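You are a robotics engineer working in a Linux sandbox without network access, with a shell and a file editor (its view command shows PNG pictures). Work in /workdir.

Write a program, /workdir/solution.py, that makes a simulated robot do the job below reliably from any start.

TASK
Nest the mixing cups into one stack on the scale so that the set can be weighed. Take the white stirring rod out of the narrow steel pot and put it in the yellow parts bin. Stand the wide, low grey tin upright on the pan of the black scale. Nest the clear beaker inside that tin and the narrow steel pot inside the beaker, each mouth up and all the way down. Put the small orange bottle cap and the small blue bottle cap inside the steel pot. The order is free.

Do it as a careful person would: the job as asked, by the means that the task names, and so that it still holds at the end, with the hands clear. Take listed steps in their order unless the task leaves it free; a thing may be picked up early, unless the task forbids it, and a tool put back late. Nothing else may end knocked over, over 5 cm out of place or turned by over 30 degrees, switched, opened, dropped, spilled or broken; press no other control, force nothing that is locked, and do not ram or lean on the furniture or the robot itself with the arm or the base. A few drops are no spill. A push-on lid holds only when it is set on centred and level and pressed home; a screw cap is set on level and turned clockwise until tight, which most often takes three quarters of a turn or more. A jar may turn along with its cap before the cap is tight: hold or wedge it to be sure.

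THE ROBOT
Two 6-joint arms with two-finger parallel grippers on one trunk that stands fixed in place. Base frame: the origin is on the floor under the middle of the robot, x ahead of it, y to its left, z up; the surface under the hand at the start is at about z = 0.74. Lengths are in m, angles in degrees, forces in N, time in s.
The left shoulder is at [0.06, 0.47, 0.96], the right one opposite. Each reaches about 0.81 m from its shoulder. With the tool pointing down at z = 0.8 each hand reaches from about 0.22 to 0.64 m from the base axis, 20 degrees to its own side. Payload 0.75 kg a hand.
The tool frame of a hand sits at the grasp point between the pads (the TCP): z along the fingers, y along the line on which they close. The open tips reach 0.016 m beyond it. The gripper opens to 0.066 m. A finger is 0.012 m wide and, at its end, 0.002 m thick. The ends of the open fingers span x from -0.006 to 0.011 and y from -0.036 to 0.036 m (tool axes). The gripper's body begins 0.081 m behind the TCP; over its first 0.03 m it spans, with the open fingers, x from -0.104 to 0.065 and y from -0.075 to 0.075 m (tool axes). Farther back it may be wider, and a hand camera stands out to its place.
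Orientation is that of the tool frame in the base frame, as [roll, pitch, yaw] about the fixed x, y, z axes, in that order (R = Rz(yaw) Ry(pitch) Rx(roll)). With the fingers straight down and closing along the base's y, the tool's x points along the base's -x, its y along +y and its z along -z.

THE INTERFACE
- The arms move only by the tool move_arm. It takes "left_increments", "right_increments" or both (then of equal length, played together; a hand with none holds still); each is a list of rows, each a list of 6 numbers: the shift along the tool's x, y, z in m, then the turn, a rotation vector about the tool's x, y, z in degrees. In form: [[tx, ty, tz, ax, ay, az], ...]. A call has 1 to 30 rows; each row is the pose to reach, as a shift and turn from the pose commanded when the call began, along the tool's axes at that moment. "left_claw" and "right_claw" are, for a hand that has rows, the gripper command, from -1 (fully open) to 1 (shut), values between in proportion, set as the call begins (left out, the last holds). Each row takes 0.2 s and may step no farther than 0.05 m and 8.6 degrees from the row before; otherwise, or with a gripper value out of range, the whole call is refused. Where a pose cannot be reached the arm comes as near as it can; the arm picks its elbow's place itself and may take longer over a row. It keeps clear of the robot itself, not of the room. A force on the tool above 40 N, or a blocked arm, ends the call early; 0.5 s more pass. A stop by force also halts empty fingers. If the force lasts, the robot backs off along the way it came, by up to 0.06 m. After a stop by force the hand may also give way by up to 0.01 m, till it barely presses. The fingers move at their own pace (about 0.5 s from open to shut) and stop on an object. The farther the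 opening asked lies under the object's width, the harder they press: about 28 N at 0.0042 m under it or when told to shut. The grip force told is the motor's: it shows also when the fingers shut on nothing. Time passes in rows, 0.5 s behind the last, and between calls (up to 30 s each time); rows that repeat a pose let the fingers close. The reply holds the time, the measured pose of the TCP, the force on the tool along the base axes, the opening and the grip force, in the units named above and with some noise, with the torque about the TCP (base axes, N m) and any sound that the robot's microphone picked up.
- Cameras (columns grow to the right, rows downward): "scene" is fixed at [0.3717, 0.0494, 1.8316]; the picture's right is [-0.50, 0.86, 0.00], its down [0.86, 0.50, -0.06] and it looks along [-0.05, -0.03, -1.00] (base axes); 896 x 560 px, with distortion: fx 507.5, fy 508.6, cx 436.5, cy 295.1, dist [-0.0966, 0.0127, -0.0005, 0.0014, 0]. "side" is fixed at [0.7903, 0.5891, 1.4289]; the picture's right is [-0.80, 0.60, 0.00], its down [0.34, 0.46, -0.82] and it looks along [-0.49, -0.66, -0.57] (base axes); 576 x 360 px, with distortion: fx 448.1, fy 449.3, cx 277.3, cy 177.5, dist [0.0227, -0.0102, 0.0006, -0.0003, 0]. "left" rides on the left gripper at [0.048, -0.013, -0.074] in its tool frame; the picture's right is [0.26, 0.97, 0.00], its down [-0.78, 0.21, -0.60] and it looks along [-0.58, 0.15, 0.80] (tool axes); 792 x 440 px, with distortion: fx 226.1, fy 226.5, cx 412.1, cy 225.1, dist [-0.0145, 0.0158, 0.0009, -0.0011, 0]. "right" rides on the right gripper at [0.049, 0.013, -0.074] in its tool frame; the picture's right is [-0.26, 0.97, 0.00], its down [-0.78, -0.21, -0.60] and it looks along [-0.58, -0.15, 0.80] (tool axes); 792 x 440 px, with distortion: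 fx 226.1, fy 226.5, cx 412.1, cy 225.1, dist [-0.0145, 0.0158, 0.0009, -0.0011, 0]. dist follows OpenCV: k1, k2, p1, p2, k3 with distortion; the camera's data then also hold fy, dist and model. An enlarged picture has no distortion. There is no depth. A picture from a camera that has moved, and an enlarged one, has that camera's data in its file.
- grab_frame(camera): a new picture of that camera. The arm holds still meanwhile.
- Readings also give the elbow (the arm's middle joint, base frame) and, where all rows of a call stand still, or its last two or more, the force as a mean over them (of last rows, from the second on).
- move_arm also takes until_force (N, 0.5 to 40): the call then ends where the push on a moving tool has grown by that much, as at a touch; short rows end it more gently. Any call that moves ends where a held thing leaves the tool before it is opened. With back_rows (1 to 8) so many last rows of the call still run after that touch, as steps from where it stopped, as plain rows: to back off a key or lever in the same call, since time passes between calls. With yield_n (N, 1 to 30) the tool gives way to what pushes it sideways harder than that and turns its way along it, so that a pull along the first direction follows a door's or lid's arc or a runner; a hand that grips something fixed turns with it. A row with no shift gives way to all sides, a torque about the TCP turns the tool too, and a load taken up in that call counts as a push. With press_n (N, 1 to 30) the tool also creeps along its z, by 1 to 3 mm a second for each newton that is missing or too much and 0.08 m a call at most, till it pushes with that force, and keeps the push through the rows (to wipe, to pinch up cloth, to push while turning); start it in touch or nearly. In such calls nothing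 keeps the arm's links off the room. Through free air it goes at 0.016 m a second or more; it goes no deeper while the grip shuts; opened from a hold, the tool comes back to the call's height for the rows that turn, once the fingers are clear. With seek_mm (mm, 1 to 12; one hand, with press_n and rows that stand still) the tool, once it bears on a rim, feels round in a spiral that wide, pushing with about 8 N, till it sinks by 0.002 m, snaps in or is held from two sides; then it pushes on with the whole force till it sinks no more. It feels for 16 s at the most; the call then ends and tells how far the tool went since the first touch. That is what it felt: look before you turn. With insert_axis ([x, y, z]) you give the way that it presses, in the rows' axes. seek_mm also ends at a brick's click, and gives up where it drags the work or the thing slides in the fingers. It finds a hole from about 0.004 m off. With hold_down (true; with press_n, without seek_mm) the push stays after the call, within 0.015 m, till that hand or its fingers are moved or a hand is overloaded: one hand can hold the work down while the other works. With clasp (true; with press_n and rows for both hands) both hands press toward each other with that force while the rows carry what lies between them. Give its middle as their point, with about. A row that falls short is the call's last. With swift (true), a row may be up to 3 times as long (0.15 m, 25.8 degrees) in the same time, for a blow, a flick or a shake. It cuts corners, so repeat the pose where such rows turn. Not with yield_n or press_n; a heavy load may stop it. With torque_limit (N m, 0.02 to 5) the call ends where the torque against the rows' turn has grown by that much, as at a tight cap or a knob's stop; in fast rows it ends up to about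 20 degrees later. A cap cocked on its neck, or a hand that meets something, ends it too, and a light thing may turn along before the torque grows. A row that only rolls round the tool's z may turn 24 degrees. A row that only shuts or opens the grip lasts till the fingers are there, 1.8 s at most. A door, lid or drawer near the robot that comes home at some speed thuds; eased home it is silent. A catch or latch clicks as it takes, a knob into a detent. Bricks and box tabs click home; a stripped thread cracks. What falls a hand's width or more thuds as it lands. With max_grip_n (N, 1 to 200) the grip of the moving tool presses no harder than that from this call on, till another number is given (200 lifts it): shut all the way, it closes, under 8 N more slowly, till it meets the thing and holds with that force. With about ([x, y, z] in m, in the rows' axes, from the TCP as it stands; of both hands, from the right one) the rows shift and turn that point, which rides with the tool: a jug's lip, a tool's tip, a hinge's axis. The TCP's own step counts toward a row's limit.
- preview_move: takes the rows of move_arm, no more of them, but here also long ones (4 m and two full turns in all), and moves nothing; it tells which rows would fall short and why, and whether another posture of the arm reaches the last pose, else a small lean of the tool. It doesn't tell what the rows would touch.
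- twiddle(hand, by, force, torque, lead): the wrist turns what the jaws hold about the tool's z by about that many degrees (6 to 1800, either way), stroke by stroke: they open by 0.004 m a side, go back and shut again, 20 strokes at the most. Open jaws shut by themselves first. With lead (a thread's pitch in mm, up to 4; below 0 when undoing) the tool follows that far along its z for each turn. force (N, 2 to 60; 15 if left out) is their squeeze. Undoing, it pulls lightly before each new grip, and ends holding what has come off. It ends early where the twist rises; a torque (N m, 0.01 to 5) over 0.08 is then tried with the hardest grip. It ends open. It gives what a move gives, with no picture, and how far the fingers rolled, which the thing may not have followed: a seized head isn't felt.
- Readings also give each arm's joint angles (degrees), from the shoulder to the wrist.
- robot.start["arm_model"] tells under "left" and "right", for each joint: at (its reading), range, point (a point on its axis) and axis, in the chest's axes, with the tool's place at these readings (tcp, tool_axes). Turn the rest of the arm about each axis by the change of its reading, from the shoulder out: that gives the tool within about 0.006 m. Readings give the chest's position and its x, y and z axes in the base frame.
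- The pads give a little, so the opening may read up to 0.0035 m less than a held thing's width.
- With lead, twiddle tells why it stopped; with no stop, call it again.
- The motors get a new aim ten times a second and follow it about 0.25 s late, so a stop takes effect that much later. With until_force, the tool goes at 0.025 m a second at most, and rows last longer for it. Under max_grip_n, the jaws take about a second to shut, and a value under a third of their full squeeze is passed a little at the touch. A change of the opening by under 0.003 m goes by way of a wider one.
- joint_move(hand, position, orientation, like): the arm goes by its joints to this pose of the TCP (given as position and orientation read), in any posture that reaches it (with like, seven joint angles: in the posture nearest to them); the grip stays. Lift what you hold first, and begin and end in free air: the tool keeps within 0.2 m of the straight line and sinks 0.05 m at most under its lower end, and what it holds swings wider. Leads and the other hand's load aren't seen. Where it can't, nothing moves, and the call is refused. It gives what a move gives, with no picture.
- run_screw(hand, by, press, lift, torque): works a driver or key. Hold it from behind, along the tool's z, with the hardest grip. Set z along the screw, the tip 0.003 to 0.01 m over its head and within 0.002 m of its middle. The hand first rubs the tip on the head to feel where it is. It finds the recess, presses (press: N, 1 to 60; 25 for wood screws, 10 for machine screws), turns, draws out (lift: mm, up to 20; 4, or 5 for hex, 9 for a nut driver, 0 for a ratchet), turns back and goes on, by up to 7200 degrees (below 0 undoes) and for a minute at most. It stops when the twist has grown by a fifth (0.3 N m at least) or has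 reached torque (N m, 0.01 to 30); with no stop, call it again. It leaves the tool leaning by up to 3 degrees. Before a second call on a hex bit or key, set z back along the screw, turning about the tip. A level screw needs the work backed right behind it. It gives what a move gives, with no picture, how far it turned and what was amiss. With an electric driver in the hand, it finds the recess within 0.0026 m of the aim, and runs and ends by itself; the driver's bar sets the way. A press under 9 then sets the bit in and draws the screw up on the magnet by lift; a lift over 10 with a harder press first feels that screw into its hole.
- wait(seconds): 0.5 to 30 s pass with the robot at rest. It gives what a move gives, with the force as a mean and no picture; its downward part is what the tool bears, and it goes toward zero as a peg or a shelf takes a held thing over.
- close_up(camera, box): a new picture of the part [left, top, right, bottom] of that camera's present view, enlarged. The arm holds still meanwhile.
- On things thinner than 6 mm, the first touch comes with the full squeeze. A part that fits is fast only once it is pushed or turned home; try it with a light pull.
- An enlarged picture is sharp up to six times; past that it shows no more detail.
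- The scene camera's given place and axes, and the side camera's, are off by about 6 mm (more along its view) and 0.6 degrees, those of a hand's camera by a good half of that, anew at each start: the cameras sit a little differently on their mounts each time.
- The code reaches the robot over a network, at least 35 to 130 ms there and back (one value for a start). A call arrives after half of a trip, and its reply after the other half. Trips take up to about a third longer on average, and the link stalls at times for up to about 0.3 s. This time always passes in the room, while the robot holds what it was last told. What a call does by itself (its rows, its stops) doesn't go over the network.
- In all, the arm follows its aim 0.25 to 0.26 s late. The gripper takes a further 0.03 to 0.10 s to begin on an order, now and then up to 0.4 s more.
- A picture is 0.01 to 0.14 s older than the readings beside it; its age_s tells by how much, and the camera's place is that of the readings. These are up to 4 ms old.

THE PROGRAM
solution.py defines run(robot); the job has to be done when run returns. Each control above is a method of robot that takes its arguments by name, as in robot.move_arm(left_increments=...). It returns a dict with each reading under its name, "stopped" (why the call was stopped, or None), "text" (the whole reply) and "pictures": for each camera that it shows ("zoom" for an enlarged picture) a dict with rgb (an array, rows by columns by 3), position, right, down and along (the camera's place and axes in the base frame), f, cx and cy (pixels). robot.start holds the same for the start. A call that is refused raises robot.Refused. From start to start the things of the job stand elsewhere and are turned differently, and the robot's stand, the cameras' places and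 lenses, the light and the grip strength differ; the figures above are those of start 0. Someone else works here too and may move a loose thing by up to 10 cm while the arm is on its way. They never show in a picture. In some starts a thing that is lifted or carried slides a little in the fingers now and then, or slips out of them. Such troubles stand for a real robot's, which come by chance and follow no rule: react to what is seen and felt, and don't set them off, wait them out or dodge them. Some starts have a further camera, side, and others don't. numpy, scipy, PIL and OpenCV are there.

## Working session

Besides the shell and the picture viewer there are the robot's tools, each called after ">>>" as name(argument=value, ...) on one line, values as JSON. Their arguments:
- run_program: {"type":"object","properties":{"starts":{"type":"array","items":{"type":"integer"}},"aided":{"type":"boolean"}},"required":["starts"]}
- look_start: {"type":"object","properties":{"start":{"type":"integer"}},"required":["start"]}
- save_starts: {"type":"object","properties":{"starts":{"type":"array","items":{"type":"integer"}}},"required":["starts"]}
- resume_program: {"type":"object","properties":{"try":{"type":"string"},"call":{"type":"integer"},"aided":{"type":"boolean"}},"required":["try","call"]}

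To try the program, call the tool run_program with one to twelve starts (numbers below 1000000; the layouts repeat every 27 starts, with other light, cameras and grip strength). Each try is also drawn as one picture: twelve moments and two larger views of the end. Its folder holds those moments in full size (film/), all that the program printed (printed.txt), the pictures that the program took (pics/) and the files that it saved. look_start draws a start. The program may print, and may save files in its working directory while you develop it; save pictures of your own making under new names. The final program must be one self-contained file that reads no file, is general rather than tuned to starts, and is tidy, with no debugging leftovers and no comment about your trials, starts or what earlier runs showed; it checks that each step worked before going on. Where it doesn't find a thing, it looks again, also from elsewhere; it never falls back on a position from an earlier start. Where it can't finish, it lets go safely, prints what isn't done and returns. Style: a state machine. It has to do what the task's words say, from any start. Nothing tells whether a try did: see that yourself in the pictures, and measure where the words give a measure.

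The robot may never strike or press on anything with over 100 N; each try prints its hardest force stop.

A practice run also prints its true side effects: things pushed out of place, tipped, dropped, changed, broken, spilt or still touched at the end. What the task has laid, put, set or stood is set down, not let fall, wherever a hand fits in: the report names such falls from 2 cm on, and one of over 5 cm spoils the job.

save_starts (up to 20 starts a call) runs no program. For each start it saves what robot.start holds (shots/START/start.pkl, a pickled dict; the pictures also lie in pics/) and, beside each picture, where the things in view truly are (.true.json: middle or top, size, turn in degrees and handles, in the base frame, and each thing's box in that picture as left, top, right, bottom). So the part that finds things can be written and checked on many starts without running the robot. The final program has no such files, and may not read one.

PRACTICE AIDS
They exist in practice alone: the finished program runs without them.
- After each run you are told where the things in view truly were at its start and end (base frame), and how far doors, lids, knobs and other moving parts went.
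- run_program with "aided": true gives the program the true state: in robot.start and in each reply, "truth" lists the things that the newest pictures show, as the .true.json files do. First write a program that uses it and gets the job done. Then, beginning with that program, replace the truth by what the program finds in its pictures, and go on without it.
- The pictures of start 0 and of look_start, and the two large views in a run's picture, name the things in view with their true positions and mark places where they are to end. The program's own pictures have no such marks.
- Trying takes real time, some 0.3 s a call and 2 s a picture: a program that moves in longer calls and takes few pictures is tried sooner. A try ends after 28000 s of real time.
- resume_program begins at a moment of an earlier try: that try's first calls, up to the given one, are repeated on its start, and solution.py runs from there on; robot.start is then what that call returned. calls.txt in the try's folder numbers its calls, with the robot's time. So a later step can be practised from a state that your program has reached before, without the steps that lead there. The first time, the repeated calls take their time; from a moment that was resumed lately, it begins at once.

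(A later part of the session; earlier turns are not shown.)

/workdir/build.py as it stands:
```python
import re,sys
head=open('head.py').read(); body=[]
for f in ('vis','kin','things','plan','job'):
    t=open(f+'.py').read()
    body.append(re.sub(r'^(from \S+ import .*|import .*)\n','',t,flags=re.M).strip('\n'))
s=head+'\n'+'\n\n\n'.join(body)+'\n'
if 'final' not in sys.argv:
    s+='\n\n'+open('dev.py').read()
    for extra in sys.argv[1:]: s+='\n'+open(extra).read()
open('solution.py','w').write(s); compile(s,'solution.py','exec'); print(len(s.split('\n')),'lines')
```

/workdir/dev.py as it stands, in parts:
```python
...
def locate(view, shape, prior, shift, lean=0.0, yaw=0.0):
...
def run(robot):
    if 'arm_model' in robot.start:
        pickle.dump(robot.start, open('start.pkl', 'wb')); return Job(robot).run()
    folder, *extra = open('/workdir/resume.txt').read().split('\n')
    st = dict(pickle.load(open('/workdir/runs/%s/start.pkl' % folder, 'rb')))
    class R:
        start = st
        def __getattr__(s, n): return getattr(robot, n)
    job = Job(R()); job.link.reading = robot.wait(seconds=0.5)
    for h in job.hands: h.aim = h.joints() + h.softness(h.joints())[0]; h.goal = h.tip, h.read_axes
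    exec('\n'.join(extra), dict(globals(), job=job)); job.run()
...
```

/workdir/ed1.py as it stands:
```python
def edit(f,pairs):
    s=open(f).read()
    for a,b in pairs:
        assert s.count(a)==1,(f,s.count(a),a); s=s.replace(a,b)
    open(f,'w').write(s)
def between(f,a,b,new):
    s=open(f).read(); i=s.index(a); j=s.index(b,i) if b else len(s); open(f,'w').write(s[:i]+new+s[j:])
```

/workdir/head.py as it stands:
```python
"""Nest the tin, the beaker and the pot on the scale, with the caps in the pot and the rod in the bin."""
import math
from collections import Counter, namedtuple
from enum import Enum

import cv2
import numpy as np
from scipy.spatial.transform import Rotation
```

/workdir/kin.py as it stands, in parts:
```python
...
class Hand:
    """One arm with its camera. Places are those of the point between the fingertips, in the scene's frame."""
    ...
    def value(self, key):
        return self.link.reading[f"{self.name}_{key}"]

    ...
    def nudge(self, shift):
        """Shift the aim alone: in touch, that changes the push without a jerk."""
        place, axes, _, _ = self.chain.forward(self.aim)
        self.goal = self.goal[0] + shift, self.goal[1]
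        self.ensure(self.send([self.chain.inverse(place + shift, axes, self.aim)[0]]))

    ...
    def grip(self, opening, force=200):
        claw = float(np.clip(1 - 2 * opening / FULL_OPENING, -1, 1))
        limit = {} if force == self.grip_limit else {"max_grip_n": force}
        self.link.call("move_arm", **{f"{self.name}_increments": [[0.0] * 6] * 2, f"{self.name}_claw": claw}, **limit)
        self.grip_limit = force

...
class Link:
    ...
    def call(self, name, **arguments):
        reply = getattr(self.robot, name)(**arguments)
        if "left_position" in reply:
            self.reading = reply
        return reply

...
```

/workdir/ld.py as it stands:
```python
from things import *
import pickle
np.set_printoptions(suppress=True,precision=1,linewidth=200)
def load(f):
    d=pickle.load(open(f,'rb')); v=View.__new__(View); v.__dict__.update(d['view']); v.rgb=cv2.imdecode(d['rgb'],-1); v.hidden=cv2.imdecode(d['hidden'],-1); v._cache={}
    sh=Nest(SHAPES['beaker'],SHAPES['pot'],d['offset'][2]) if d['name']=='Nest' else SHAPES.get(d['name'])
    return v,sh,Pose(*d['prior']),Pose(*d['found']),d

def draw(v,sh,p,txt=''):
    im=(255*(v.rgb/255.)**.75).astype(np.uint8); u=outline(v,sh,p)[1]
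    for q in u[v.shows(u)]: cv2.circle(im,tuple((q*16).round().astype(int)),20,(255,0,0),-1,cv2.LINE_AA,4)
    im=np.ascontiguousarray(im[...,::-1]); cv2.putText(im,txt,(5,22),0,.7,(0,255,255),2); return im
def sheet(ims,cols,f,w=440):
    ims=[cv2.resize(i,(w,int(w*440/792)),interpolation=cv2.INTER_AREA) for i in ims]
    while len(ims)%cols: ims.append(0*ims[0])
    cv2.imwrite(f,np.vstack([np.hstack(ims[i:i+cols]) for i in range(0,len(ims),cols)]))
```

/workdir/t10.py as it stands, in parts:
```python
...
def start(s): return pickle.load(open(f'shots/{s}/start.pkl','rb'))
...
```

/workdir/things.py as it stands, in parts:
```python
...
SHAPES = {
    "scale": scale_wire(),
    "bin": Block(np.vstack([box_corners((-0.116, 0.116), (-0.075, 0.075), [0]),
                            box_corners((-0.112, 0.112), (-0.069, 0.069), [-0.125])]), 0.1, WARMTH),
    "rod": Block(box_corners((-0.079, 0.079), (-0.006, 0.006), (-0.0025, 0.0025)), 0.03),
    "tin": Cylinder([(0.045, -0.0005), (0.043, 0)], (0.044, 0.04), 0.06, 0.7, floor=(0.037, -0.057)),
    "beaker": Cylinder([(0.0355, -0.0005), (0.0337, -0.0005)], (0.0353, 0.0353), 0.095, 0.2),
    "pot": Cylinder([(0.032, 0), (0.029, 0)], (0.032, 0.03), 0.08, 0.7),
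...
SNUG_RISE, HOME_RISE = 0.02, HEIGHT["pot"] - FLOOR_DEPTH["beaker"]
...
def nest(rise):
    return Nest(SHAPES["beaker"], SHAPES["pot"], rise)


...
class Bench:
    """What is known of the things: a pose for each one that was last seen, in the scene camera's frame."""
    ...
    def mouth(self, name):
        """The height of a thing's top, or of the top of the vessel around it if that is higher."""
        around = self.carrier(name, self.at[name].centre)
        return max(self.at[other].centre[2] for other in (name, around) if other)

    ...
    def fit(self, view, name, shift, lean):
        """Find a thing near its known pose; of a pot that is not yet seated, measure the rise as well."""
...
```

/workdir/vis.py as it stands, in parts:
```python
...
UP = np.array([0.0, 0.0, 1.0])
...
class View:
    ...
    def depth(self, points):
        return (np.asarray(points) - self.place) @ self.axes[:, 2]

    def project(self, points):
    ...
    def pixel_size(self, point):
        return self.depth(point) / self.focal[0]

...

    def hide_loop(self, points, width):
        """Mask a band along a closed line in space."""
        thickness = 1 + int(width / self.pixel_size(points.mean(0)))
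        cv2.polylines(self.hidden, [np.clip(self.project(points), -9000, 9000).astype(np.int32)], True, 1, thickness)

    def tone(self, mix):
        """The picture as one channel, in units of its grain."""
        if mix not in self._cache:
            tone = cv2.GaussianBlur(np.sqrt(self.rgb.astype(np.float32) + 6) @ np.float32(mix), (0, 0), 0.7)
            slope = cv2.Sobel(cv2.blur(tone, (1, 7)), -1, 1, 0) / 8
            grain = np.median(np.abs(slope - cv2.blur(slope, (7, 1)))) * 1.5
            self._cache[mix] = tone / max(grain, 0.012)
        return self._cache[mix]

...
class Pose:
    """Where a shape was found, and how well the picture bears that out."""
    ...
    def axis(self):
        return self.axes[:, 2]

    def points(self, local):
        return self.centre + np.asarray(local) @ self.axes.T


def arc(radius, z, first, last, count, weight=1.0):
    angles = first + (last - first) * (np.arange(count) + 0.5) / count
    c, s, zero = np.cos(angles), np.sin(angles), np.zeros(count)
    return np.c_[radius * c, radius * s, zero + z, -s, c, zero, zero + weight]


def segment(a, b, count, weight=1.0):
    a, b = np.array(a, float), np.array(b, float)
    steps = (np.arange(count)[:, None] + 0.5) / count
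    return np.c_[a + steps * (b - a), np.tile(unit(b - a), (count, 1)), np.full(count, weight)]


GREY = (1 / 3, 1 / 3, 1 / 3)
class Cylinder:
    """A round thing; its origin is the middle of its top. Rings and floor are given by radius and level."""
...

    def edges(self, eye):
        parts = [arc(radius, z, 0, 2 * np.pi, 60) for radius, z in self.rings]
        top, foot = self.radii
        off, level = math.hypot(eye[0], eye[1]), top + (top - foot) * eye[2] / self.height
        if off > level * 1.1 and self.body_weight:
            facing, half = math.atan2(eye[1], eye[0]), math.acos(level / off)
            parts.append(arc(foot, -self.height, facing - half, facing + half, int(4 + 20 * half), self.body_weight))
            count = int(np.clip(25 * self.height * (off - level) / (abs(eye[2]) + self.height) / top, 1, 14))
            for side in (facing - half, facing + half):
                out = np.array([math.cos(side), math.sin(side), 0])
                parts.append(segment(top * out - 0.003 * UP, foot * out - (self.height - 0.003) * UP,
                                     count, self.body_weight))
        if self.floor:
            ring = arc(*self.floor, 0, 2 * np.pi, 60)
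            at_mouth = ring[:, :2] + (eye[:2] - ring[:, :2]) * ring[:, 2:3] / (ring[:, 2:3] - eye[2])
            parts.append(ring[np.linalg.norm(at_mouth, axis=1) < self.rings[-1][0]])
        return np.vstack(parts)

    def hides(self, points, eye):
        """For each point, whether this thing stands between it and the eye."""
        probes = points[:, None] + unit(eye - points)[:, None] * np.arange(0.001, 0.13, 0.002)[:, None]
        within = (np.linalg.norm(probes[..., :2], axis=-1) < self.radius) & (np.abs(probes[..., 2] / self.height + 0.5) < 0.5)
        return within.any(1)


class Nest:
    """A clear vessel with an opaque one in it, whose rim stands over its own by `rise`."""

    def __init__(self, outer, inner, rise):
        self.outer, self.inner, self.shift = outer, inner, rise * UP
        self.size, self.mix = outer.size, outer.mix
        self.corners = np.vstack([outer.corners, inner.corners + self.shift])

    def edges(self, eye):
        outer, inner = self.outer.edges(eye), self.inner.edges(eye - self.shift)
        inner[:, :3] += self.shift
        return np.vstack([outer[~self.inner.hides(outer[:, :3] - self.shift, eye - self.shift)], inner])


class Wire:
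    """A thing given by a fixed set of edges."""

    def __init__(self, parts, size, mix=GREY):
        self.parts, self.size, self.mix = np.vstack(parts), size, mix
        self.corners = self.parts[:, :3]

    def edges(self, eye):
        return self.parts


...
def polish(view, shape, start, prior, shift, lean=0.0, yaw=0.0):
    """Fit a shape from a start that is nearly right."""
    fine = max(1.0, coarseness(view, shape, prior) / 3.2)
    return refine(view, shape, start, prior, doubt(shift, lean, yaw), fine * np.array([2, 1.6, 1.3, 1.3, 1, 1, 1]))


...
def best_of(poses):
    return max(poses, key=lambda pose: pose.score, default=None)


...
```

View /workdir/v/a.png

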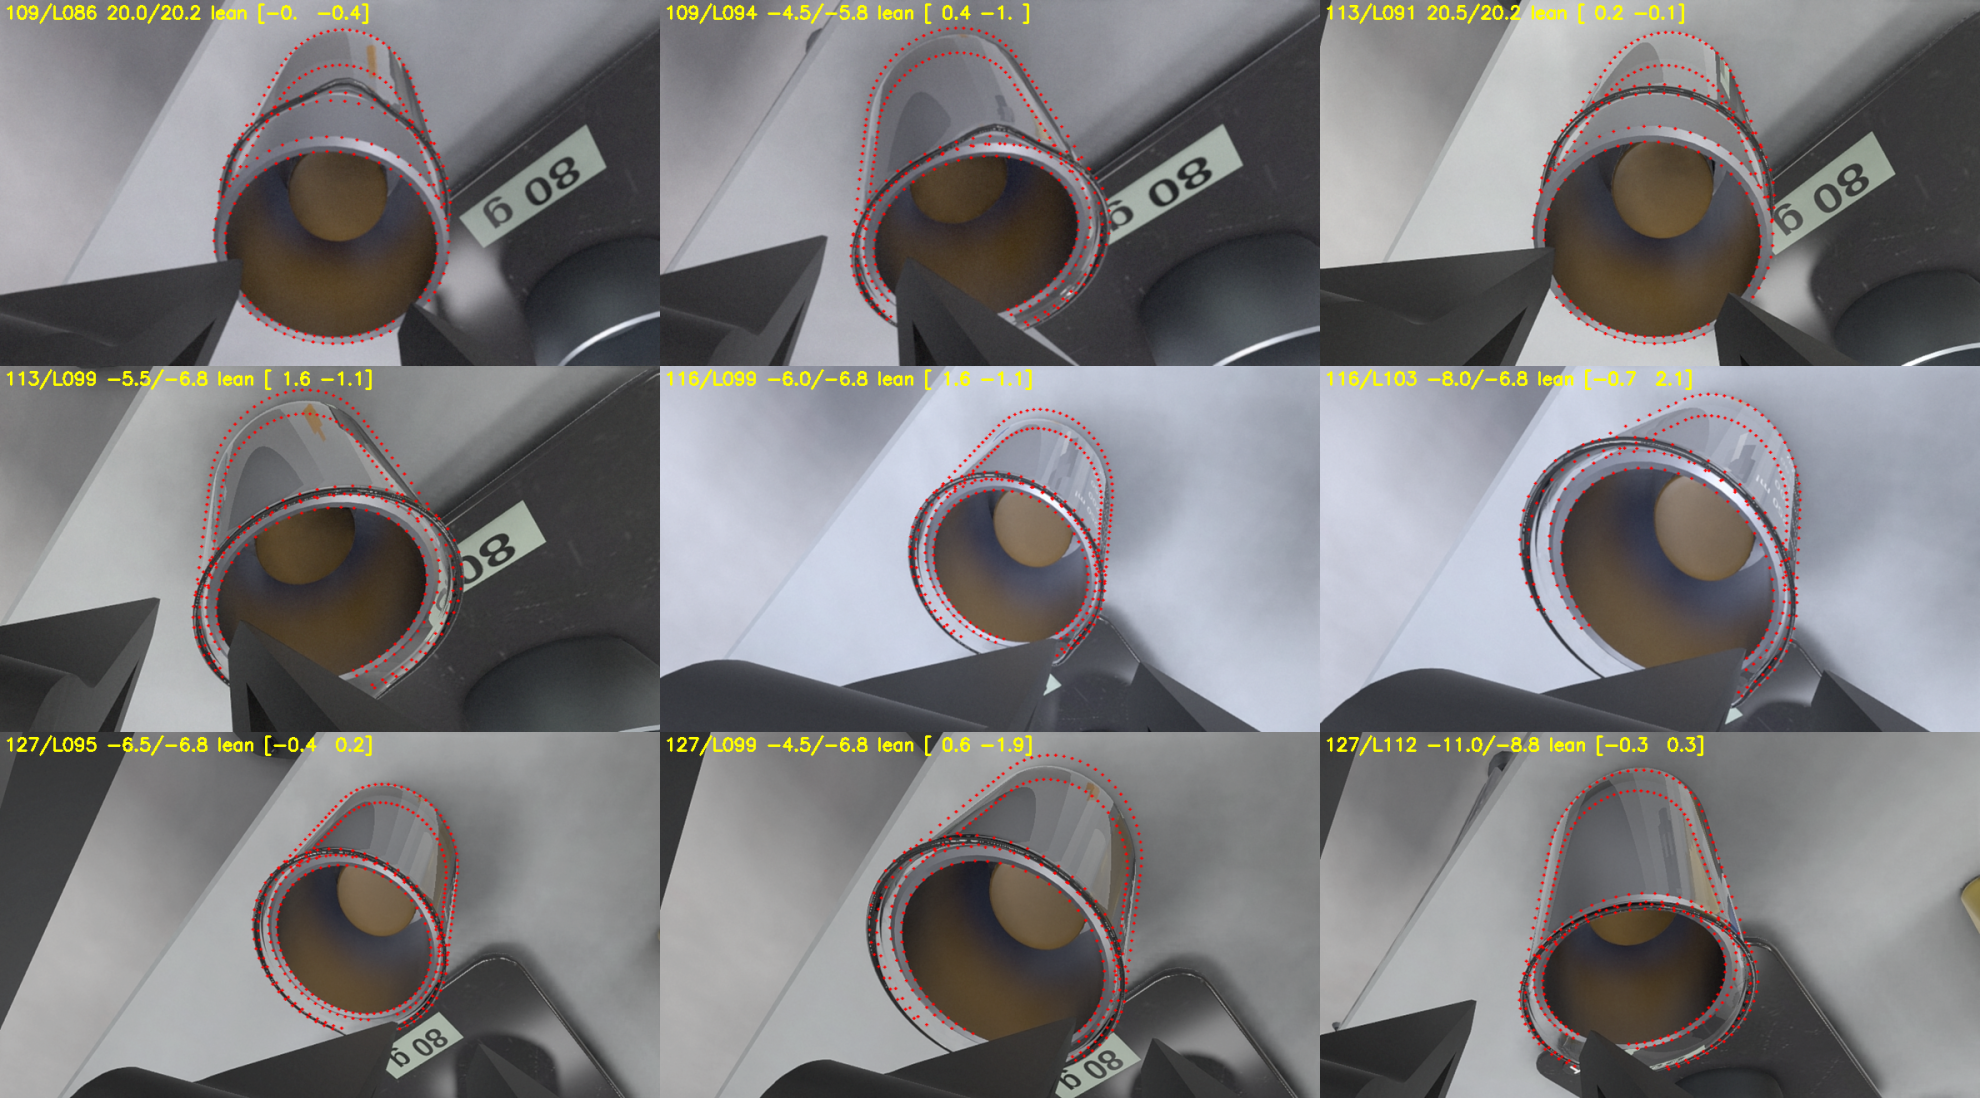

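```bash
cd /workdir && cat > t33.py <<'E'
from ld import *
import sys,time
N=pickle.load(open('nests.pkl','rb'))
D=[]
for f,st,g,t,s,last in N:
    if abs(g-t)<2.5 and s>.6 and '030' not in f:
        v,sh,prior,found,d=load(f); D.append((v,prior,found,t/1000,d['args']))
class N2:
    def __init__(s,p,rise):
        s.outer=Cylinder([(p['ro'],p['zo']),(p['ri'],p['zi'])],(p['bt'],p['bf']),p['bh'],p['bw'])
        s.inner=Cylinder([(p['po'],p['pzo']),(p['pi'],p['pzi'])],(0.032,0.03),0.08,0)
        s.shift=rise*UP; s.size=0.0353; s.mix=GREY
    edges=Nest.edges
P=dict(ro=.0355,zo=-.0005,ri=.0337,zi=-.0005,bt=.0353,bf=.0353,bh=.095,bw=.7,po=.032,pzo=0,pi=.029,pzi=0)
def ev(p,show=False):
    r=[]
    for v,prior,found,t,a in D:
        sh=N2(p,t); f=best_of([polish(v,sh,s,prior,[.01,.01,.005],4) for s in (found,Pose(found.centre))]); r.append(f.support)
        if show: print('%.0f'%(t*1000),'%.2f'%f.support,(f.centre-prior.centre)*1000,np.degrees(f.axis[:2]))
    return np.mean(r)
t0=time.time(); best=ev(P); print(len(D),best,time.time()-t0)
for rnd,st in enumerate((.001,.0005,.0003)):
    for k in ('bf','bt','bh','ro','ri','zo','zi','pzi','pzo','pi'):
        for sg in (1,-1):
            imp=False
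            while True:
                q=dict(P); q[k]+=sg*st*(2 if k=='bh' else 1); e=ev(q)
                if e>best+1e-4: best,P,imp=e,q,True
                else: break
            if imp: break
    print(best,{k:round(x*1000,2) for k,x in P.items()},flush=True)
ev(P,True)
E
timeout 550 python t33.py
```

```text
53 0.8535585175567815 1.7263824939727783
0.8618425901216358 {'ro': 35.5, 'zo': -0.5, 'ri': 33.7, 'zi': -1.5, 'bt': 34.3, 'bf': 34.3, 'bh': 95.0, 'bw': 700.0, 'po': 32.0, 'pzo': 0, 'pi': 29.0, 'pzi': 0}
0.8669963261541407 {'ro': 35.5, 'zo': -0.5, 'ri': 33.7, 'zi': -1.0, 'bt': 34.8, 'bf': 34.8, 'bh': 96.0, 'bw': 700.0, 'po': 32.0, 'pzo': 0, 'pi': 29.0, 'pzi': 0}
0.8842513256850814 {'ro': 35.5, 'zo': -0.2, 'ri': 34.0, 'zi': -0.4, 'bt': 34.8, 'bf': 34.8, 'bh': 96.0, 'bw': 700.0, 'po': 32.0, 'pzo': 0, 'pi': 29.0, 'pzi': 0}
20 0.81 [-0.4  2.2  0. ] [-0.2  0.3]
20 0.92 [ 0.6 -0.4  0.9] [-0.3 -0.4]
-6 0.84 [-1.2  1.8 -0.7] [-0.2 -0.2]
-6 0.90 [-0.  -1.   0.9] [-0.7 -0.8]
-9 0.78 [10.2 -0.1 -0.1] [-0.7  0.1]
-9 0.66 [0.  3.2 2.1] [-0.   0.6]
-9 0.87 [ 1.6 -2.  -1.6] [-0.3 -0.9]
20 0.90 [-0.9  1.  -0.1] [ 1.5 -1.8]
20 0.96 [ 0.5 -0.1  1.1] [ 0.3 -0.2]
-7 0.87 [-3.9  0.2 -1. ] [ 0.3 -0.2]
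-7 0.94 [ 0.6 -0.6  0.6] [ 0.1 -0.2]
-6 0.88 [ 0.1 -1.5 -0.6] [-0.9  1.1]
-6 0.94 [-0.4 -1.3 -0.3] [-0.9 -0.8]
-6 0.96 [-0.5  0.3  6.5] [-1.2  1.1]
-6 0.81 [ 1.8 -5.9 -2.6] [0.1 0.4]
-6 0.90 [0.1 0.1 0.1] [ 0.3 -0. ]
-6 0.79 [-3.2 -6.9  0.1] [ 0.5 -0.5]
-6 0.88 [ 0.  -0.8  0.3] [ 0.4 -0.4]
-11 0.84 [-2.5 -0.8 -1. ] [0.  0.2]
-11 0.84 [-2.2 -1.7 -4.4] [-0.1 -0.4]
-11 0.81 [ 1.   0.3 -0.7] [-0.7 -0.2]
20 0.89 [-0.5  1.   0.3] [-1.1  2. ]
20 0.94 [ 1.3 -0.4  0.4] [ 0.1 -0.2]
-7 0.88 [-1.4  0.7 -1.3] [ 0.4 -0.4]
-7 0.95 [1.5 0.7 0.8] [ 0.2 -0.2]
-11 0.85 [ 8.9 -1.2  1.5] [-1.5  1. ]
-11 0.85 [ 0.4 -1.1  0.9] [-1.   1.7]
-11 0.92 [ 1.3 -0.1  0.2] [-0.1 -0.2]
19 0.88 [ 1.8 -1.   1.4] [-1.8  1.3]
19 0.96 [ 0.  -0.4 -0.6] [-0.5  0.5]
-7 0.86 [-0.7  2.  -1.4] [0.4 0.4]
-7 0.94 [-0.7  0.9 -0.1] [-0.7  1.7]
-9 0.86 [ 2.1 -0.8 -1.5] [-0.1 -0.4]
-9 0.70 [-1.  -4.2 -1.2] [-1.6 -0.2]
-9 0.79 [ 2.6 -0.2 -0.5] [ 0.8 -0.2]
19 0.90 [-0.7 -0.1 -0. ] [0.4 1.2]
19 0.97 [-0.4 -0.5  1.1] [-0.2 -0.4]
-6 0.89 [-0.3  1.7 -1.4] [ 0.4 -0.1]
-6 0.96 [-1.9 -1.1  0.2] [-1.2 -0.4]
-4 0.85 [2.1 4.5 0.6] [-0.8 -0.3]
-4 0.93 [-2.   1.3 -0.1] [-0.9  0.5]
-7 0.95 [ -5.9 -10.5  -1.1] [-0.2  0.1]
-7 0.95 [-0.8  0.6 -0.2] [-0.8 -0.1]
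-11 0.94 [ 0.9  3.9 -0.5] [-1.2 -0.2]
-11 0.82 [-1.5  1.9  2.1] [-0.4 -0.6]
-11 0.90 [-1.2  1.4  0. ] [-0.7  0.6]
16 0.93 [ 0.4 -0.2  1.5] [-1.2  1.7]
16 0.98 [ 0.3 -0.1  2.3] [ 0.2 -0.3]
-7 0.88 [ 0.8  2.4 -0.4] [-0.4 -0. ]
-7 0.94 [-0.2 -0.5  0.3] [ 0.1 -0.1]
-9 0.88 [ 3.3 -4.   1.2] [-0.4  1.7]
-9 0.87 [-0.2 -1.7  1. ] [-1.2  1.7]
-9 0.93 [ 0.8 -1.5 -1.2] [ 0.3 -0.7]
```

```bash
cd /workdir && cat > t34.py <<'E'
from ld import *
import glob,re
D=[]
for d in sorted(glob.glob('runs/031_start*')):
    for l in open(d+'/log.txt'):
        m=re.match(r'\s+L(\d+) #\d+ (\w+) beaker off .* sup (\S+)',l)
        if m and float(m.group(3))>.6:
            v,sh,prior,found,dd=load(d+'/L%s.pkl'%m.group(1))
            if m.group(2)!='fit' or True: D.append((v,prior,found,dd['args'],m.group(2)))
print(len(D))
for nm,sh in (('old',SHAPES['beaker']),('new',Cylinder([(.0355,-.0003),(.034,-.0004)],(.0348,.0348),.095,.2)),('mix',Cylinder([(.0355,-.0005),(.0337,-.0005)],(.0348,.0348),.095,.2))):
    R={}
    for v,prior,found,a,who in D:
        f=polish(v,sh,found,prior,*a); R.setdefault(who,[]).append((f.support,(f.centre-found.centre)[2]*1000))
    print(nm,{k:(len(x),np.round(np.mean(x,0),3).tolist()) for k,x in R.items()})
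E
timeout 550 python t34.py
```

```text
161
old {'fit_upright': (71, [0.893, -0.029]), 'fit': (78, [0.842, 0.002]), 'measure_load': (12, [0.885, 0.006])}
new {'fit_upright': (71, [0.902, -2.238]), 'fit': (78, [0.85, -0.208]), 'measure_load': (12, [0.89, 0.005])}
mix {'fit_upright': (71, [0.902, 0.291]), 'fit': (78, [0.837, 0.128]), 'measure_load': (12, [0.891, 0.11])}
```

```bash
cd /workdir && python - <<'E'
from ed1 import *
between('vis.py','class Nest:','class Wire:','''class Nest:
    """A glass vessel with an opaque one in it, whose rim stands over its own by `rise` and is all that shows of it."""

    def __init__(self, outer, inner, rise):
        self.outer, self.inner, self.shift = outer, inner, rise * UP
        self.size, self.mix = outer.size, outer.mix
        self.corners = np.vstack([outer.corners, inner.corners + self.shift])

    def edges(self, eye):
        glass = np.vstack([self.outer.mouth(), self.outer.body(eye, self.inner.body_weight)])
        rim = self.inner.mouth() + np.r_[self.shift, 0, 0, 0, 0]
        return np.vstack([glass[~self.inner.hides(glass[:, :3] - self.shift, eye - self.shift)], rim])


''')
between('vis.py','    def edges(self, eye):\n        parts = [arc(radius, z','    def hides(self','''    def mouth(self):
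        return np.vstack([arc(radius, z, 0, 2 * np.pi, 60) for radius, z in self.rings])

    def body(self, eye, weight):
        """The two sides and the near part of the foot."""
        top, foot = self.radii
        off, level = math.hypot(eye[0], eye[1]), top + (top - foot) * eye[2] / self.height
        if off <= level * 1.1:
            return np.empty((0, 7))
        facing, half = math.atan2(eye[1], eye[0]), math.acos(level / off)
        count = int(np.clip(25 * self.height * (off - level) / (abs(eye[2]) + self.height) / top, 1, 14))
        outs = [np.array([math.cos(side), math.sin(side), 0]) for side in (facing - half, facing + half)]
        return np.vstack([arc(foot, -self.height, facing - half, facing + half, int(4 + 20 * half), weight)]
                         + [segment(top * out - 0.003 * UP, foot * out - (self.height - 0.003) * UP, count, weight) for out in outs])

    def edges(self, eye):
        parts = [self.mouth(), self.body(eye, self.body_weight)]
        if self.floor:
            ring = arc(*self.floor, 0, 2 * np.pi, 60)
            at_mouth = ring[:, :2] + (eye[:2] - ring[:, :2]) * ring[:, 2:3] / (ring[:, 2:3] - eye[2])
            parts.append(ring[np.linalg.norm(at_mouth, axis=1) < self.rings[-1][0]])
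        return np.vstack(parts)

''')
edit('things.py',[('Cylinder([(0.0355, -0.0005), (0.0337, -0.0005)], (0.0353, 0.0353), 0.095, 0.2)','Cylinder([(0.0355, -0.0003), (0.034, -0.0004)], (0.0348, 0.0348), 0.095, 0.2)')])
between('vis.py','    def hide_loop','    def tone','''    def hide_loop(self, points, width):
        """Mask a band along a closed line in space, if it lies ahead."""
        if self.depth(points).min() > 0.03:
            thickness = 1 + int(width / self.pixel_size(points.mean(0)))
            cv2.polylines(self.hidden, [np.clip(self.project(points), -9000, 9000).astype(np.int32)], True, 1, thickness)

''')
E
cat > t35.py <<'E'
from ld import *
import sys,time
N=pickle.load(open('nests.pkl','rb'))
H=float(sys.argv[1]); E=[]
for f,st,g,t,s,last in N:
    if st=='APPROACH' and '--all' not in sys.argv: continue
    v,sh,prior,found,d=load(f); shift,lean,_=d['args']; shift=list(shift)
    if H and shift[2]<.01: shift[2]=min(shift[2],H)
    B=Bench(); B.at['beaker']=prior; B.at['pot']=prior; B.rise=last/1000; t0=time.time()
    r=B.fit(v,'beaker',shift,lean); e=B.rise*1000-t; E.append(e)
    if abs(e)>1.6 or r.support<.75: print(f[5:],st,'true',t,'old',g,'rise %.1f'%(B.rise*1000),(r.centre-prior.centre)*1000,np.degrees(r.axis[:2]),'%.2f'%r.support,'%.1fs'%(time.time()-t0),flush=True)
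print(len(E),np.median(E),np.std(E))
E
timeout 570 python t35.py 0
```

```text
031_start111/L110.pkl SEAT true -5.8 old 1.5 rise -0.5 [ 1.9  2.8 -4.3] [-1.   1.2] 0.75 2.6s
031_start111/L118.pkl SEAT true -5.8 old 2.5 rise 2.5 [ 1.8 -0.1 -7.6] [-1.   1.6] 0.73 2.5s
031_start120/L108.pkl SEAT true -3.8 old 3.0 rise 4.0 [-1.6  1.8 -8.6] [-0.9  1.5] 0.80 2.4s
031_start120/L112.pkl SEAT true -3.8 old 4.5 rise 3.5 [-1.1  0.4 -1.6] [-1.2  2. ] 0.87 2.7s
031_start120/L116.pkl SEAT true -3.8 old 5.0 rise 4.5 [ 1.6 -0.6 -0.2] [-1.4  2.2] 0.78 2.5s
031_start120/L120.pkl SEAT true -3.8 old 3.0 rise 5.0 [-1.  -0.  -1.3] [-1.2  1.9] 0.85 2.7s
031_start120/L124.pkl SEAT true -3.8 old 5.5 rise 4.5 [ 3.2 -0.9 -1.7] [-1.5  2.2] 0.78 2.5s
54 -0.19999999999999618 2.713263161244657
```

```bash
cd /workdir && cat > t36.py <<'E'
from ld import *
ims=[]
for f,t in (('031_start111/L110',-.0058),('031_start111/L118',-.0058),('031_start120/L108',-.0038),('031_start111/L102',-.0058)):
    v,sh,prior,found,d=load('runs/'+f+'.pkl'); shift,lean,_=d['args']
    for r in (t,.003):
        p=locate(v,nest(r),prior,shift,lean); 
        s=polish(v,nest(r),prior,prior,shift,lean)
        print(f,r,(p.centre-prior.centre)*1000,np.degrees(p.axis[:2]),'sup %.2f score %.3f seen %.2f'%(p.support,p.score,p.seen),'| %.3f'%s.score,(s.centre-prior.centre)*1000)
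        im=draw(v,nest(r),p,f+' %.1f'%(r*1000)); c=v.project(p.centre).astype(int); ims.append(cv2.resize(im[max(c[1]-170,0):max(c[1]-170,0)+330,max(c[0]-170,0):max(c[0]-170,0)+340],(500,485)))
cv2.imwrite('v/a.png',np.vstack([np.hstack(ims[:4]),np.hstack(ims[4:])]))
E
python t36.py
```

```text
031_start111/L110 -0.0058 [1.8 3.  1.2] [-1.1  1.1] sup 0.91 score 0.878 seen 0.95 | 0.509 [ 0.2  0.3 -0.2]
031_start111/L110 0.003 [ 2.1  2.6 -8.1] [-1.1  1.6] sup 0.74 score 0.718 seen 1.00 | 0.505 [ 0.4  0.1 -0.9]
031_start111/L118 -0.0058 [1.5 0.3 1.2] [-1.   1.1] sup 0.90 score 0.848 seen 0.93 | 0.534 [ 0.  -0.1  0.2]
031_start111/L118 0.003 [ 1.7  0.1 -7.6] [-0.9  0.9] sup 0.73 score 0.706 seen 0.98 | 0.495 [-0.1 -0.1  0.4]
031_start120/L108 -0.0038 [-1.7  2.1 -0.5] [-0.9  1.4] sup 0.88 score 0.861 seen 0.97 | 0.598 [-0.   0.   0.1]
031_start120/L108 0.003 [-1.6  1.7 -7.6] [-1.3  1.8] sup 0.79 score 0.770 seen 1.00 | 0.545 [-0.1  0.2  0.4]
031_start111/L102 -0.0058 [ 0.1 -1.5 -0.6] [-0.9  1. ] sup 0.89 score 0.850 seen 0.95 | 0.680 [-0.1  0.3  1.1]
031_start111/L102 0.003 [ 0.3 -1.7 -9.4] [-0.7  0.8] sup 0.72 score 0.691 seen 1.00 | 0.541 [-0.  -0.1  0.5]
```

View /workdir/v/a.png

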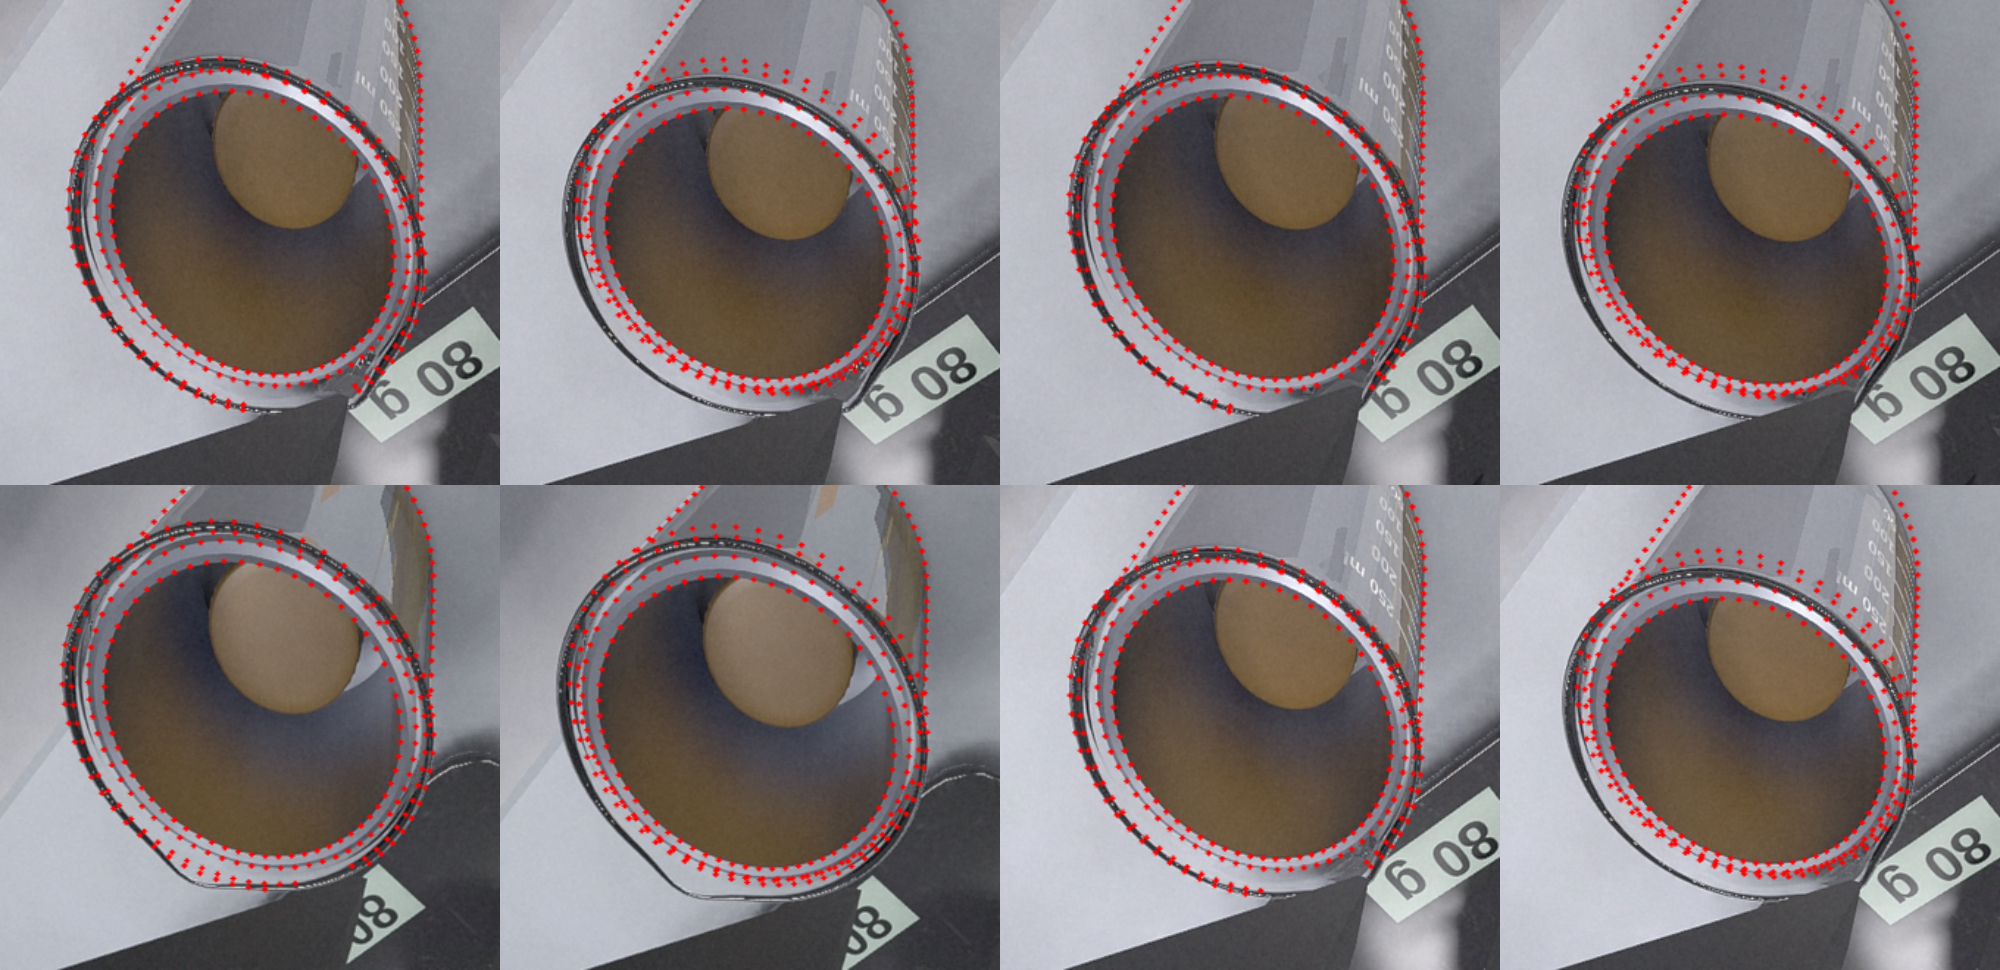

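```bash
cd /workdir && python - <<'E'
from ed1 import *
between('things.py','        rim = locate(view, SHAPES["pot"], Pose(known','    def missing','''        fits = [(locate(view, nest(rise), known, shift, lean), rise) for rise in np.arange(HOME_RISE, SNUG_RISE + 0.008, 0.004)]
        for coarse, near in sorted(fits, key=lambda fit: fit[0].score)[-2:]:
            fits += [(polish(view, nest(near + step), Pose(coarse.centre - part * step * coarse.axis, coarse.axes), known, shift, lean),
                      near + step) for step in np.arange(-3, 3.1, 0.5) * 0.001 for part in (0, 1)]
        found, rise = max(fits, key=lambda fit: fit[0].score)
        if found.support > 0.5:
            self.rise = max(rise, HOME_RISE)
        return found

''')
E
timeout 575 python t35.py 0
```

```text
031_start120/L112.pkl SEAT true -3.8 old 4.5 rise 5.0 [-1.   0.4 -2.9] [-1.2  2.1] 0.85 6.1s
031_start120/L120.pkl SEAT true -3.8 old 3.0 rise 5.0 [-1.  -0.  -1.3] [-1.2  1.9] 0.85 6.0s
54 -0.19999999999999574 1.7241377240906173
```

```bash
cd /workdir && cat runs/031_start120/printed.txt | head -30; python - <<'E'
import json,glob
for s in (1,3,5,8,12,19):
    t=json.load(open(glob.glob('/workdir/shots/%d/pics/*scene.true.json'%s)[0]))
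    t=t if isinstance(t,list) else t.get('things',t)
    print(s,[ (x['name'],x.get('yaw'),x.get('centre'),x.get('size')) for x in t if 'beaker' in x['name']])
E
```

```text
seat: the pot is not all the way down
Done: the cups are nested on the scale.
1 [('lab beaker', -70.0, [0.444, -0.222, 0.787], [0.075, 0.071, 0.095])]
3 [('lab beaker', 122.0, [0.559, -0.299, 0.787], [0.075, 0.071, 0.095])]
5 [('lab beaker', 118.0, [0.399, -0.269, 0.787], [0.075, 0.071, 0.095])]
8 [('lab beaker', 118.0, [0.573, -0.31, 0.787], [0.075, 0.071, 0.095])]
12 [('lab beaker', 83.0, [0.516, -0.238, 0.787], [0.075, 0.071, 0.095])]
19 [('lab beaker', 108.0, [0.49, -0.127, 0.787], [0.075, 0.071, 0.095])]
```

```bash
cd /workdir && cat > resume.txt <<'E'
031_start111
h = job.hands[0]; L = job.link
def st(tag): print(tag, 't %.1f w %.4f Fg %.1f' % (L.reading['t'], h.opening, h.value('gripper_force')), 'tip', h.tip * 1000, 'F', h.value('ft_force'))
def tr():
    r = L.call('grab_frame', camera='left'); T = {t['name']: t for t in r['truth']}
    b, p = T['lab beaker'], T['stirrer pot']; print('   truth', b['centre'], b['yaw'], b.get('tilt'), p['centre'])
Hand.grip = _grip0
st('begin'); tr()
for k in range(4):
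    h.grip(0, force=3); st('shut')
    for s in (0.5, 0.5, 2):
        L.call('wait', seconds=s); st('   wait')
    h.grip(0.02 if k < 2 else 0.008); st('open')
tr()
for o in (0.0036, 0.0032, 0.0028, 0.0024):
    h.grip(0.012); h.grip(o); st('pos %.4f' % o); L.call('wait', seconds=1); st('   wait')
h.grip(0.012); h.grip(0.003); st('pos'); tr()
for k in range(16):
    h.nudge(np.array([0, 0, -np.clip((18 - h.value('ft_force')[2]) / 700, -0.002, 0.005)])); L.call('wait', seconds=5); st('push')
    if k % 3 == 2: tr()
tr()
raise SystemExit
E
python build.py
```

```text
1934 lines
```

>>> resume_program(try="031_start111", call=276, aided=true)

```text
start 111: the program crashed; ended at 468 s after 0 calls; force stops 0; side effects: none; picture: runs/032_start111/film.png
truly, at the start (base frame, m): stirring rod middle [0.4, 0.15, 0.816], turned -90.0 degrees; repair kit bin middle [0.58, 0.277, 0.802], turned -175.0 degrees; scrap tin middle [0.425, -0.235, 0.77], turned 46.0 degrees; bench scale pan top [0.568, -0.021, 0.758], turned -90.0 degrees; lab beaker middle [0.559, -0.299, 0.787], turned 122.0 degrees; stirrer pot middle [0.4, 0.169, 0.78], turned -90.0 degrees; lid middle [0.38, 0.049, 0.748], turned -90.0 degrees; lid middle [0.38, -0.081, 0.748], turned -90.0 degrees; bench scale tare button middle [0.464, -0.076, 0.759], slid to -0.0 (shut 0.0, open 0.002); bench scale middle [0.55, -0.021, 0.749], turned -90.0 degrees
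truly, at the end (base frame, m): stirring rod middle [0.581, 0.275, 0.75], turned 96.0 degrees; repair kit bin middle [0.58, 0.277, 0.802], turned -175.0 degrees; scrap tin middle [0.552, -0.019, 0.788], turned 55.0 degrees; bench scale pan top [0.568, -0.021, 0.758], turned -90.0 degrees; lab beaker middle [0.376, 0.0, 0.787], turned 170.0 degrees; stirrer pot middle [0.374, 0.0, 0.788], turned -100.0 degrees; lid middle [0.373, 0.0, 0.776], turned -94.0 degrees; lid middle [0.37, 0.003, 0.76], turned -85.0 degrees; bench scale tare button middle [0.464, -0.076, 0.759], slid to -0.0 (shut 0.0, open 0.002); bench scale middle [0.55, -0.021, 0.749], turned -90.0 degrees; ink pad middle [0.76, 0.039, 0.748], turned -90.0 degrees; stator middle [0.55, -0.55, 0.907], turned 95.0 degrees; bore gauge middle [0.73, -0.201, 0.91], turned -90.0 degrees; rubber stamp middle [0.79, 0.149, 0.778], turned -90.0 degrees; barcode scanner middle [0.74, 0.269, 0.836], turned 90.0 degrees; barcode scanner trigger middle [0.774, 0.269, 0.865], turned to -0.0 degrees (shut 0.0, open 12.0)
truly, parts that move: bench scale tare button slides from 0 (shut) to 2 (open) mm: -0 at the start, -0 to -0 on the way, -0 at the end; barcode scanner trigger turns from 0 (shut) to 12 (open) degrees: -0 at the start, -0 to -0 on the way, -0 at the end; air valve turns from 0 (shut) to 90 (open) degrees: 90 at the start, 90 to 90 on the way, 90 at the end; index button slides from 0 (shut) to 4 (open) mm: -0 at the start, -0 to -0 on the way, -0 at the end; emergency stop slides from 0 (shut) to 8 (open) mm: 0 at the start, 0 to 0 on the way, 0 at the end; call button slides from 0 (shut) to 4 (open) mm: -0 at the start, -0 to -0 on the way, -0 at the end; earthing finger slides from 0 (shut) to 12 (open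) mm: 6 at the start, 6 to 6 on the way, 6 at the end
Traceback (most recent call last):
  File "solution.py", line 1907, in run
    pickle.dump(robot.start, open('start.pkl', 'wb')); return Job(robot).run()
                                                              ~~~^^^^^^^
  File "solution.py", line 1468, in __init__
    self.hands = [Hand(self.link, "left"), Hand(self.link, "right")]
                  ~~~~^^^^^^^^^^^^^^^^^^^
  File "solution.py", line 478, in __init__
    self.mount = self.read_axes.T @ View(start["pictures"][name]).axes
                                         ~~~~~~~~~~~~~~~~~^^^^^^
KeyError: 'left'
```

```bash
cd /workdir && python - <<'E'
from ed1 import *
edit('dev.py',[("    if 'arm_model' in robot.start:\n","    if robot.start['t'] < 0.5:\n")])
E
python build.py && cat resume.txt | head -3
```

```text
1934 lines
031_start111
h = job.hands[0]; L = job.link
def st(tag): print(tag, 't %.1f w %.4f Fg %.1f' % (L.reading['t'], h.opening, h.value('gripper_force')), 'tip', h.tip * 1000, 'F', h.value('ft_force'))
```

>>> resume_program(try="031_start111", call=276, aided=true)

```text
start 111: the program crashed; ended at 626 s after 74 calls; force stops 0; side effects: mixing cup is still touched; stick pot does not stay where it was left; picture: runs/033_start111/film.png
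truly, at the start (base frame, m): stirring rod middle [0.4, 0.15, 0.816], turned -90.0 degrees; repair kit bin middle [0.58, 0.277, 0.802], turned -175.0 degrees; scrap tin middle [0.425, -0.235, 0.77], turned 46.0 degrees; bench scale pan top [0.568, -0.021, 0.758], turned -90.0 degrees; lab beaker middle [0.559, -0.299, 0.787], turned 122.0 degrees; stirrer pot middle [0.4, 0.169, 0.78], turned -90.0 degrees; lid middle [0.38, 0.049, 0.748], turned -90.0 degrees; lid middle [0.38, -0.081, 0.748], turned -90.0 degrees; bench scale tare button middle [0.464, -0.076, 0.759], slid to -0.0 (shut 0.0, open 0.002); bench scale middle [0.55, -0.021, 0.749], turned -90.0 degrees
truly, at the end (base frame, m): stirring rod middle [0.581, 0.275, 0.75], turned 96.0 degrees; repair kit bin middle [0.58, 0.277, 0.802], turned -175.0 degrees; scrap tin middle [0.552, -0.019, 0.788], turned 55.0 degrees; bench scale pan top [0.568, -0.021, 0.758], turned -90.0 degrees; lab beaker middle [0.38, -0.01, 0.789], turned 173.0 degrees; stirrer pot middle [0.378, -0.01, 0.786], turned -97.0 degrees; lid middle [0.384, -0.009, 0.773], turned -96.0 degrees; bench scale tare button middle [0.464, -0.076, 0.759], slid to -0.0 (shut 0.0, open 0.002); bench scale middle [0.55, -0.021, 0.749], turned -90.0 degrees; ink pad middle [0.76, 0.039, 0.748], turned -90.0 degrees; bore gauge middle [0.73, -0.201, 0.91], turned -90.0 degrees; stator middle [0.55, -0.55, 0.907], turned 95.0 degrees; rubber stamp middle [0.79, 0.149, 0.778], turned -90.0 degrees; barcode scanner middle [0.74, 0.269, 0.836], turned 90.0 degrees; barcode scanner trigger middle [0.774, 0.269, 0.865], turned to -0.0 degrees (shut 0.0, open 12.0)
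truly, parts that move: bench scale tare button slides from 0 (shut) to 2 (open) mm: -0 at the start, -0 to -0 on the way, -0 at the end; barcode scanner trigger turns from 0 (shut) to 12 (open) degrees: -0 at the start, -0 to -0 on the way, -0 at the end
6.8 w 0.0026 Fg 33.3 tip [404.4  30.4 831.5] F [-1.5, 1.8, 0.0]
pos t 519.8 w 0.0038 Fg 0.1 tip [404.2  30.5 831.6] F [-5.3, 6.4, -1.1]
   truth [0.38, 0.003, 0.787] 171.0 0 [0.378, 0.003, 0.789]
push t 526.7 w 0.0038 Fg 0.1 tip [405.4  29.5 831.4] F [1.3, -2.1, 4.5]
push t 533.5 w 0.0038 Fg 0.4 tip [406.6  28.1 831.1] F [1.4, -2.0, 6.8]
push t 540.8 w 0.0032 Fg 0.0 tip [408.   27.3 830.9] F [4.1, -3.3, 8.0]
   truth [0.383, 0.0, 0.787] 173.0 0 [0.381, 0.0, 0.789]
push t 547.7 w 0.0032 Fg 0.0 tip [409.   26.3 830.5] F [1.7, -2.8, 12.1]
push t 554.5 w 0.0032 Fg 0.1 tip [410.   25.3 829.8] F [3.4, -4.3, 15.9]
push t 561.3 w 0.0032 Fg 0.2 tip [410.4  25.  829.4] F [0.5, 0.1, 16.6]
   truth [0.384, -0.003, 0.787] 172.0 0 [0.383, -0.002, 0.788]
push t 568.2 w 0.0032 Fg 0.2 tip [410.6  24.4 828.8] F [1.4, -2.0, 17.3]
push t 575.0 w 0.0032 Fg 0.5 tip [410.7  24.1 828.3] F [0.0, -0.3, 17.2]
push t 581.8 w 0.0035 Fg 0.2 tip [410.9  23.7 828. ] F [-1.3, 2.7, 16.8]
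   truth [0.385, -0.004, 0.788] 172.0 0 [0.383, -0.003, 0.787]
push t 588.7 w 0.0035 Fg 0.6 tip [411.4  23.4 827.5] F [2.6, -3.3, 19.5]
push t 595.5 w 0.0035 Fg 1.2 tip [411.4  23.2 827.5] F [-2.5, 5.0, 15.6]
push t 602.3 w 0.0026 Fg 33.1 tip [408.2  19.  826.8] F [0.9, -3.9, 20.8]
   truth [0.378, -0.011, 0.788] 173.0 1 [0.377, -0.01, 0.786]
push t 609.7 w 0.0162 Fg 2.0 tip [408.6  19.6 827.2] F [-1.8, 2.9, 14.2]
push t 617.0 w 0.0041 Fg 10.1 tip [409.1  17.5 826.4] F [3.2, -4.1, 20.7]
push t 624.6 w 0.0041 Fg 1.2 tip [411.4  19.7 826. ] F [5.3, -7.4, 18.4]
   truth [0.381, -0.009, 0.79] 173.0 6 [0.379, -0.009, 0.787]
Traceback (most recent call last):
  File "solution.py", line 1915, in run
    exec('\n'.join(extra), dict(globals(), job=job)); job.run()
    ~~~~^^^^^^^^^^^^^^^^^^^^^^^^^^^^^^^^^^^^^^^^^^^^
  File "<string>", line 18, in <module>
  File "solution.py", line 632, in nudge
    self.ensure(self.send([self.chain.inverse(place + shift, axes, self.aim)[0]]))
    ~~~~~~~~~~~^^^^^^^^^^^^^^^^^^^^^^^^^^^^^^^^^^^^^^^^^^^^^^^^^^^^^^^^^^^^^^^^^^^
  File "solution.py", line 596, in ensure
    raise Blocked(f"the {self.name} arm stopped: {stopped}")
<run_path>.Blocked: the left arm stopped: stopped in row 2 (left hand): the held thing left the tool; the commanded pose is now the measured one
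```

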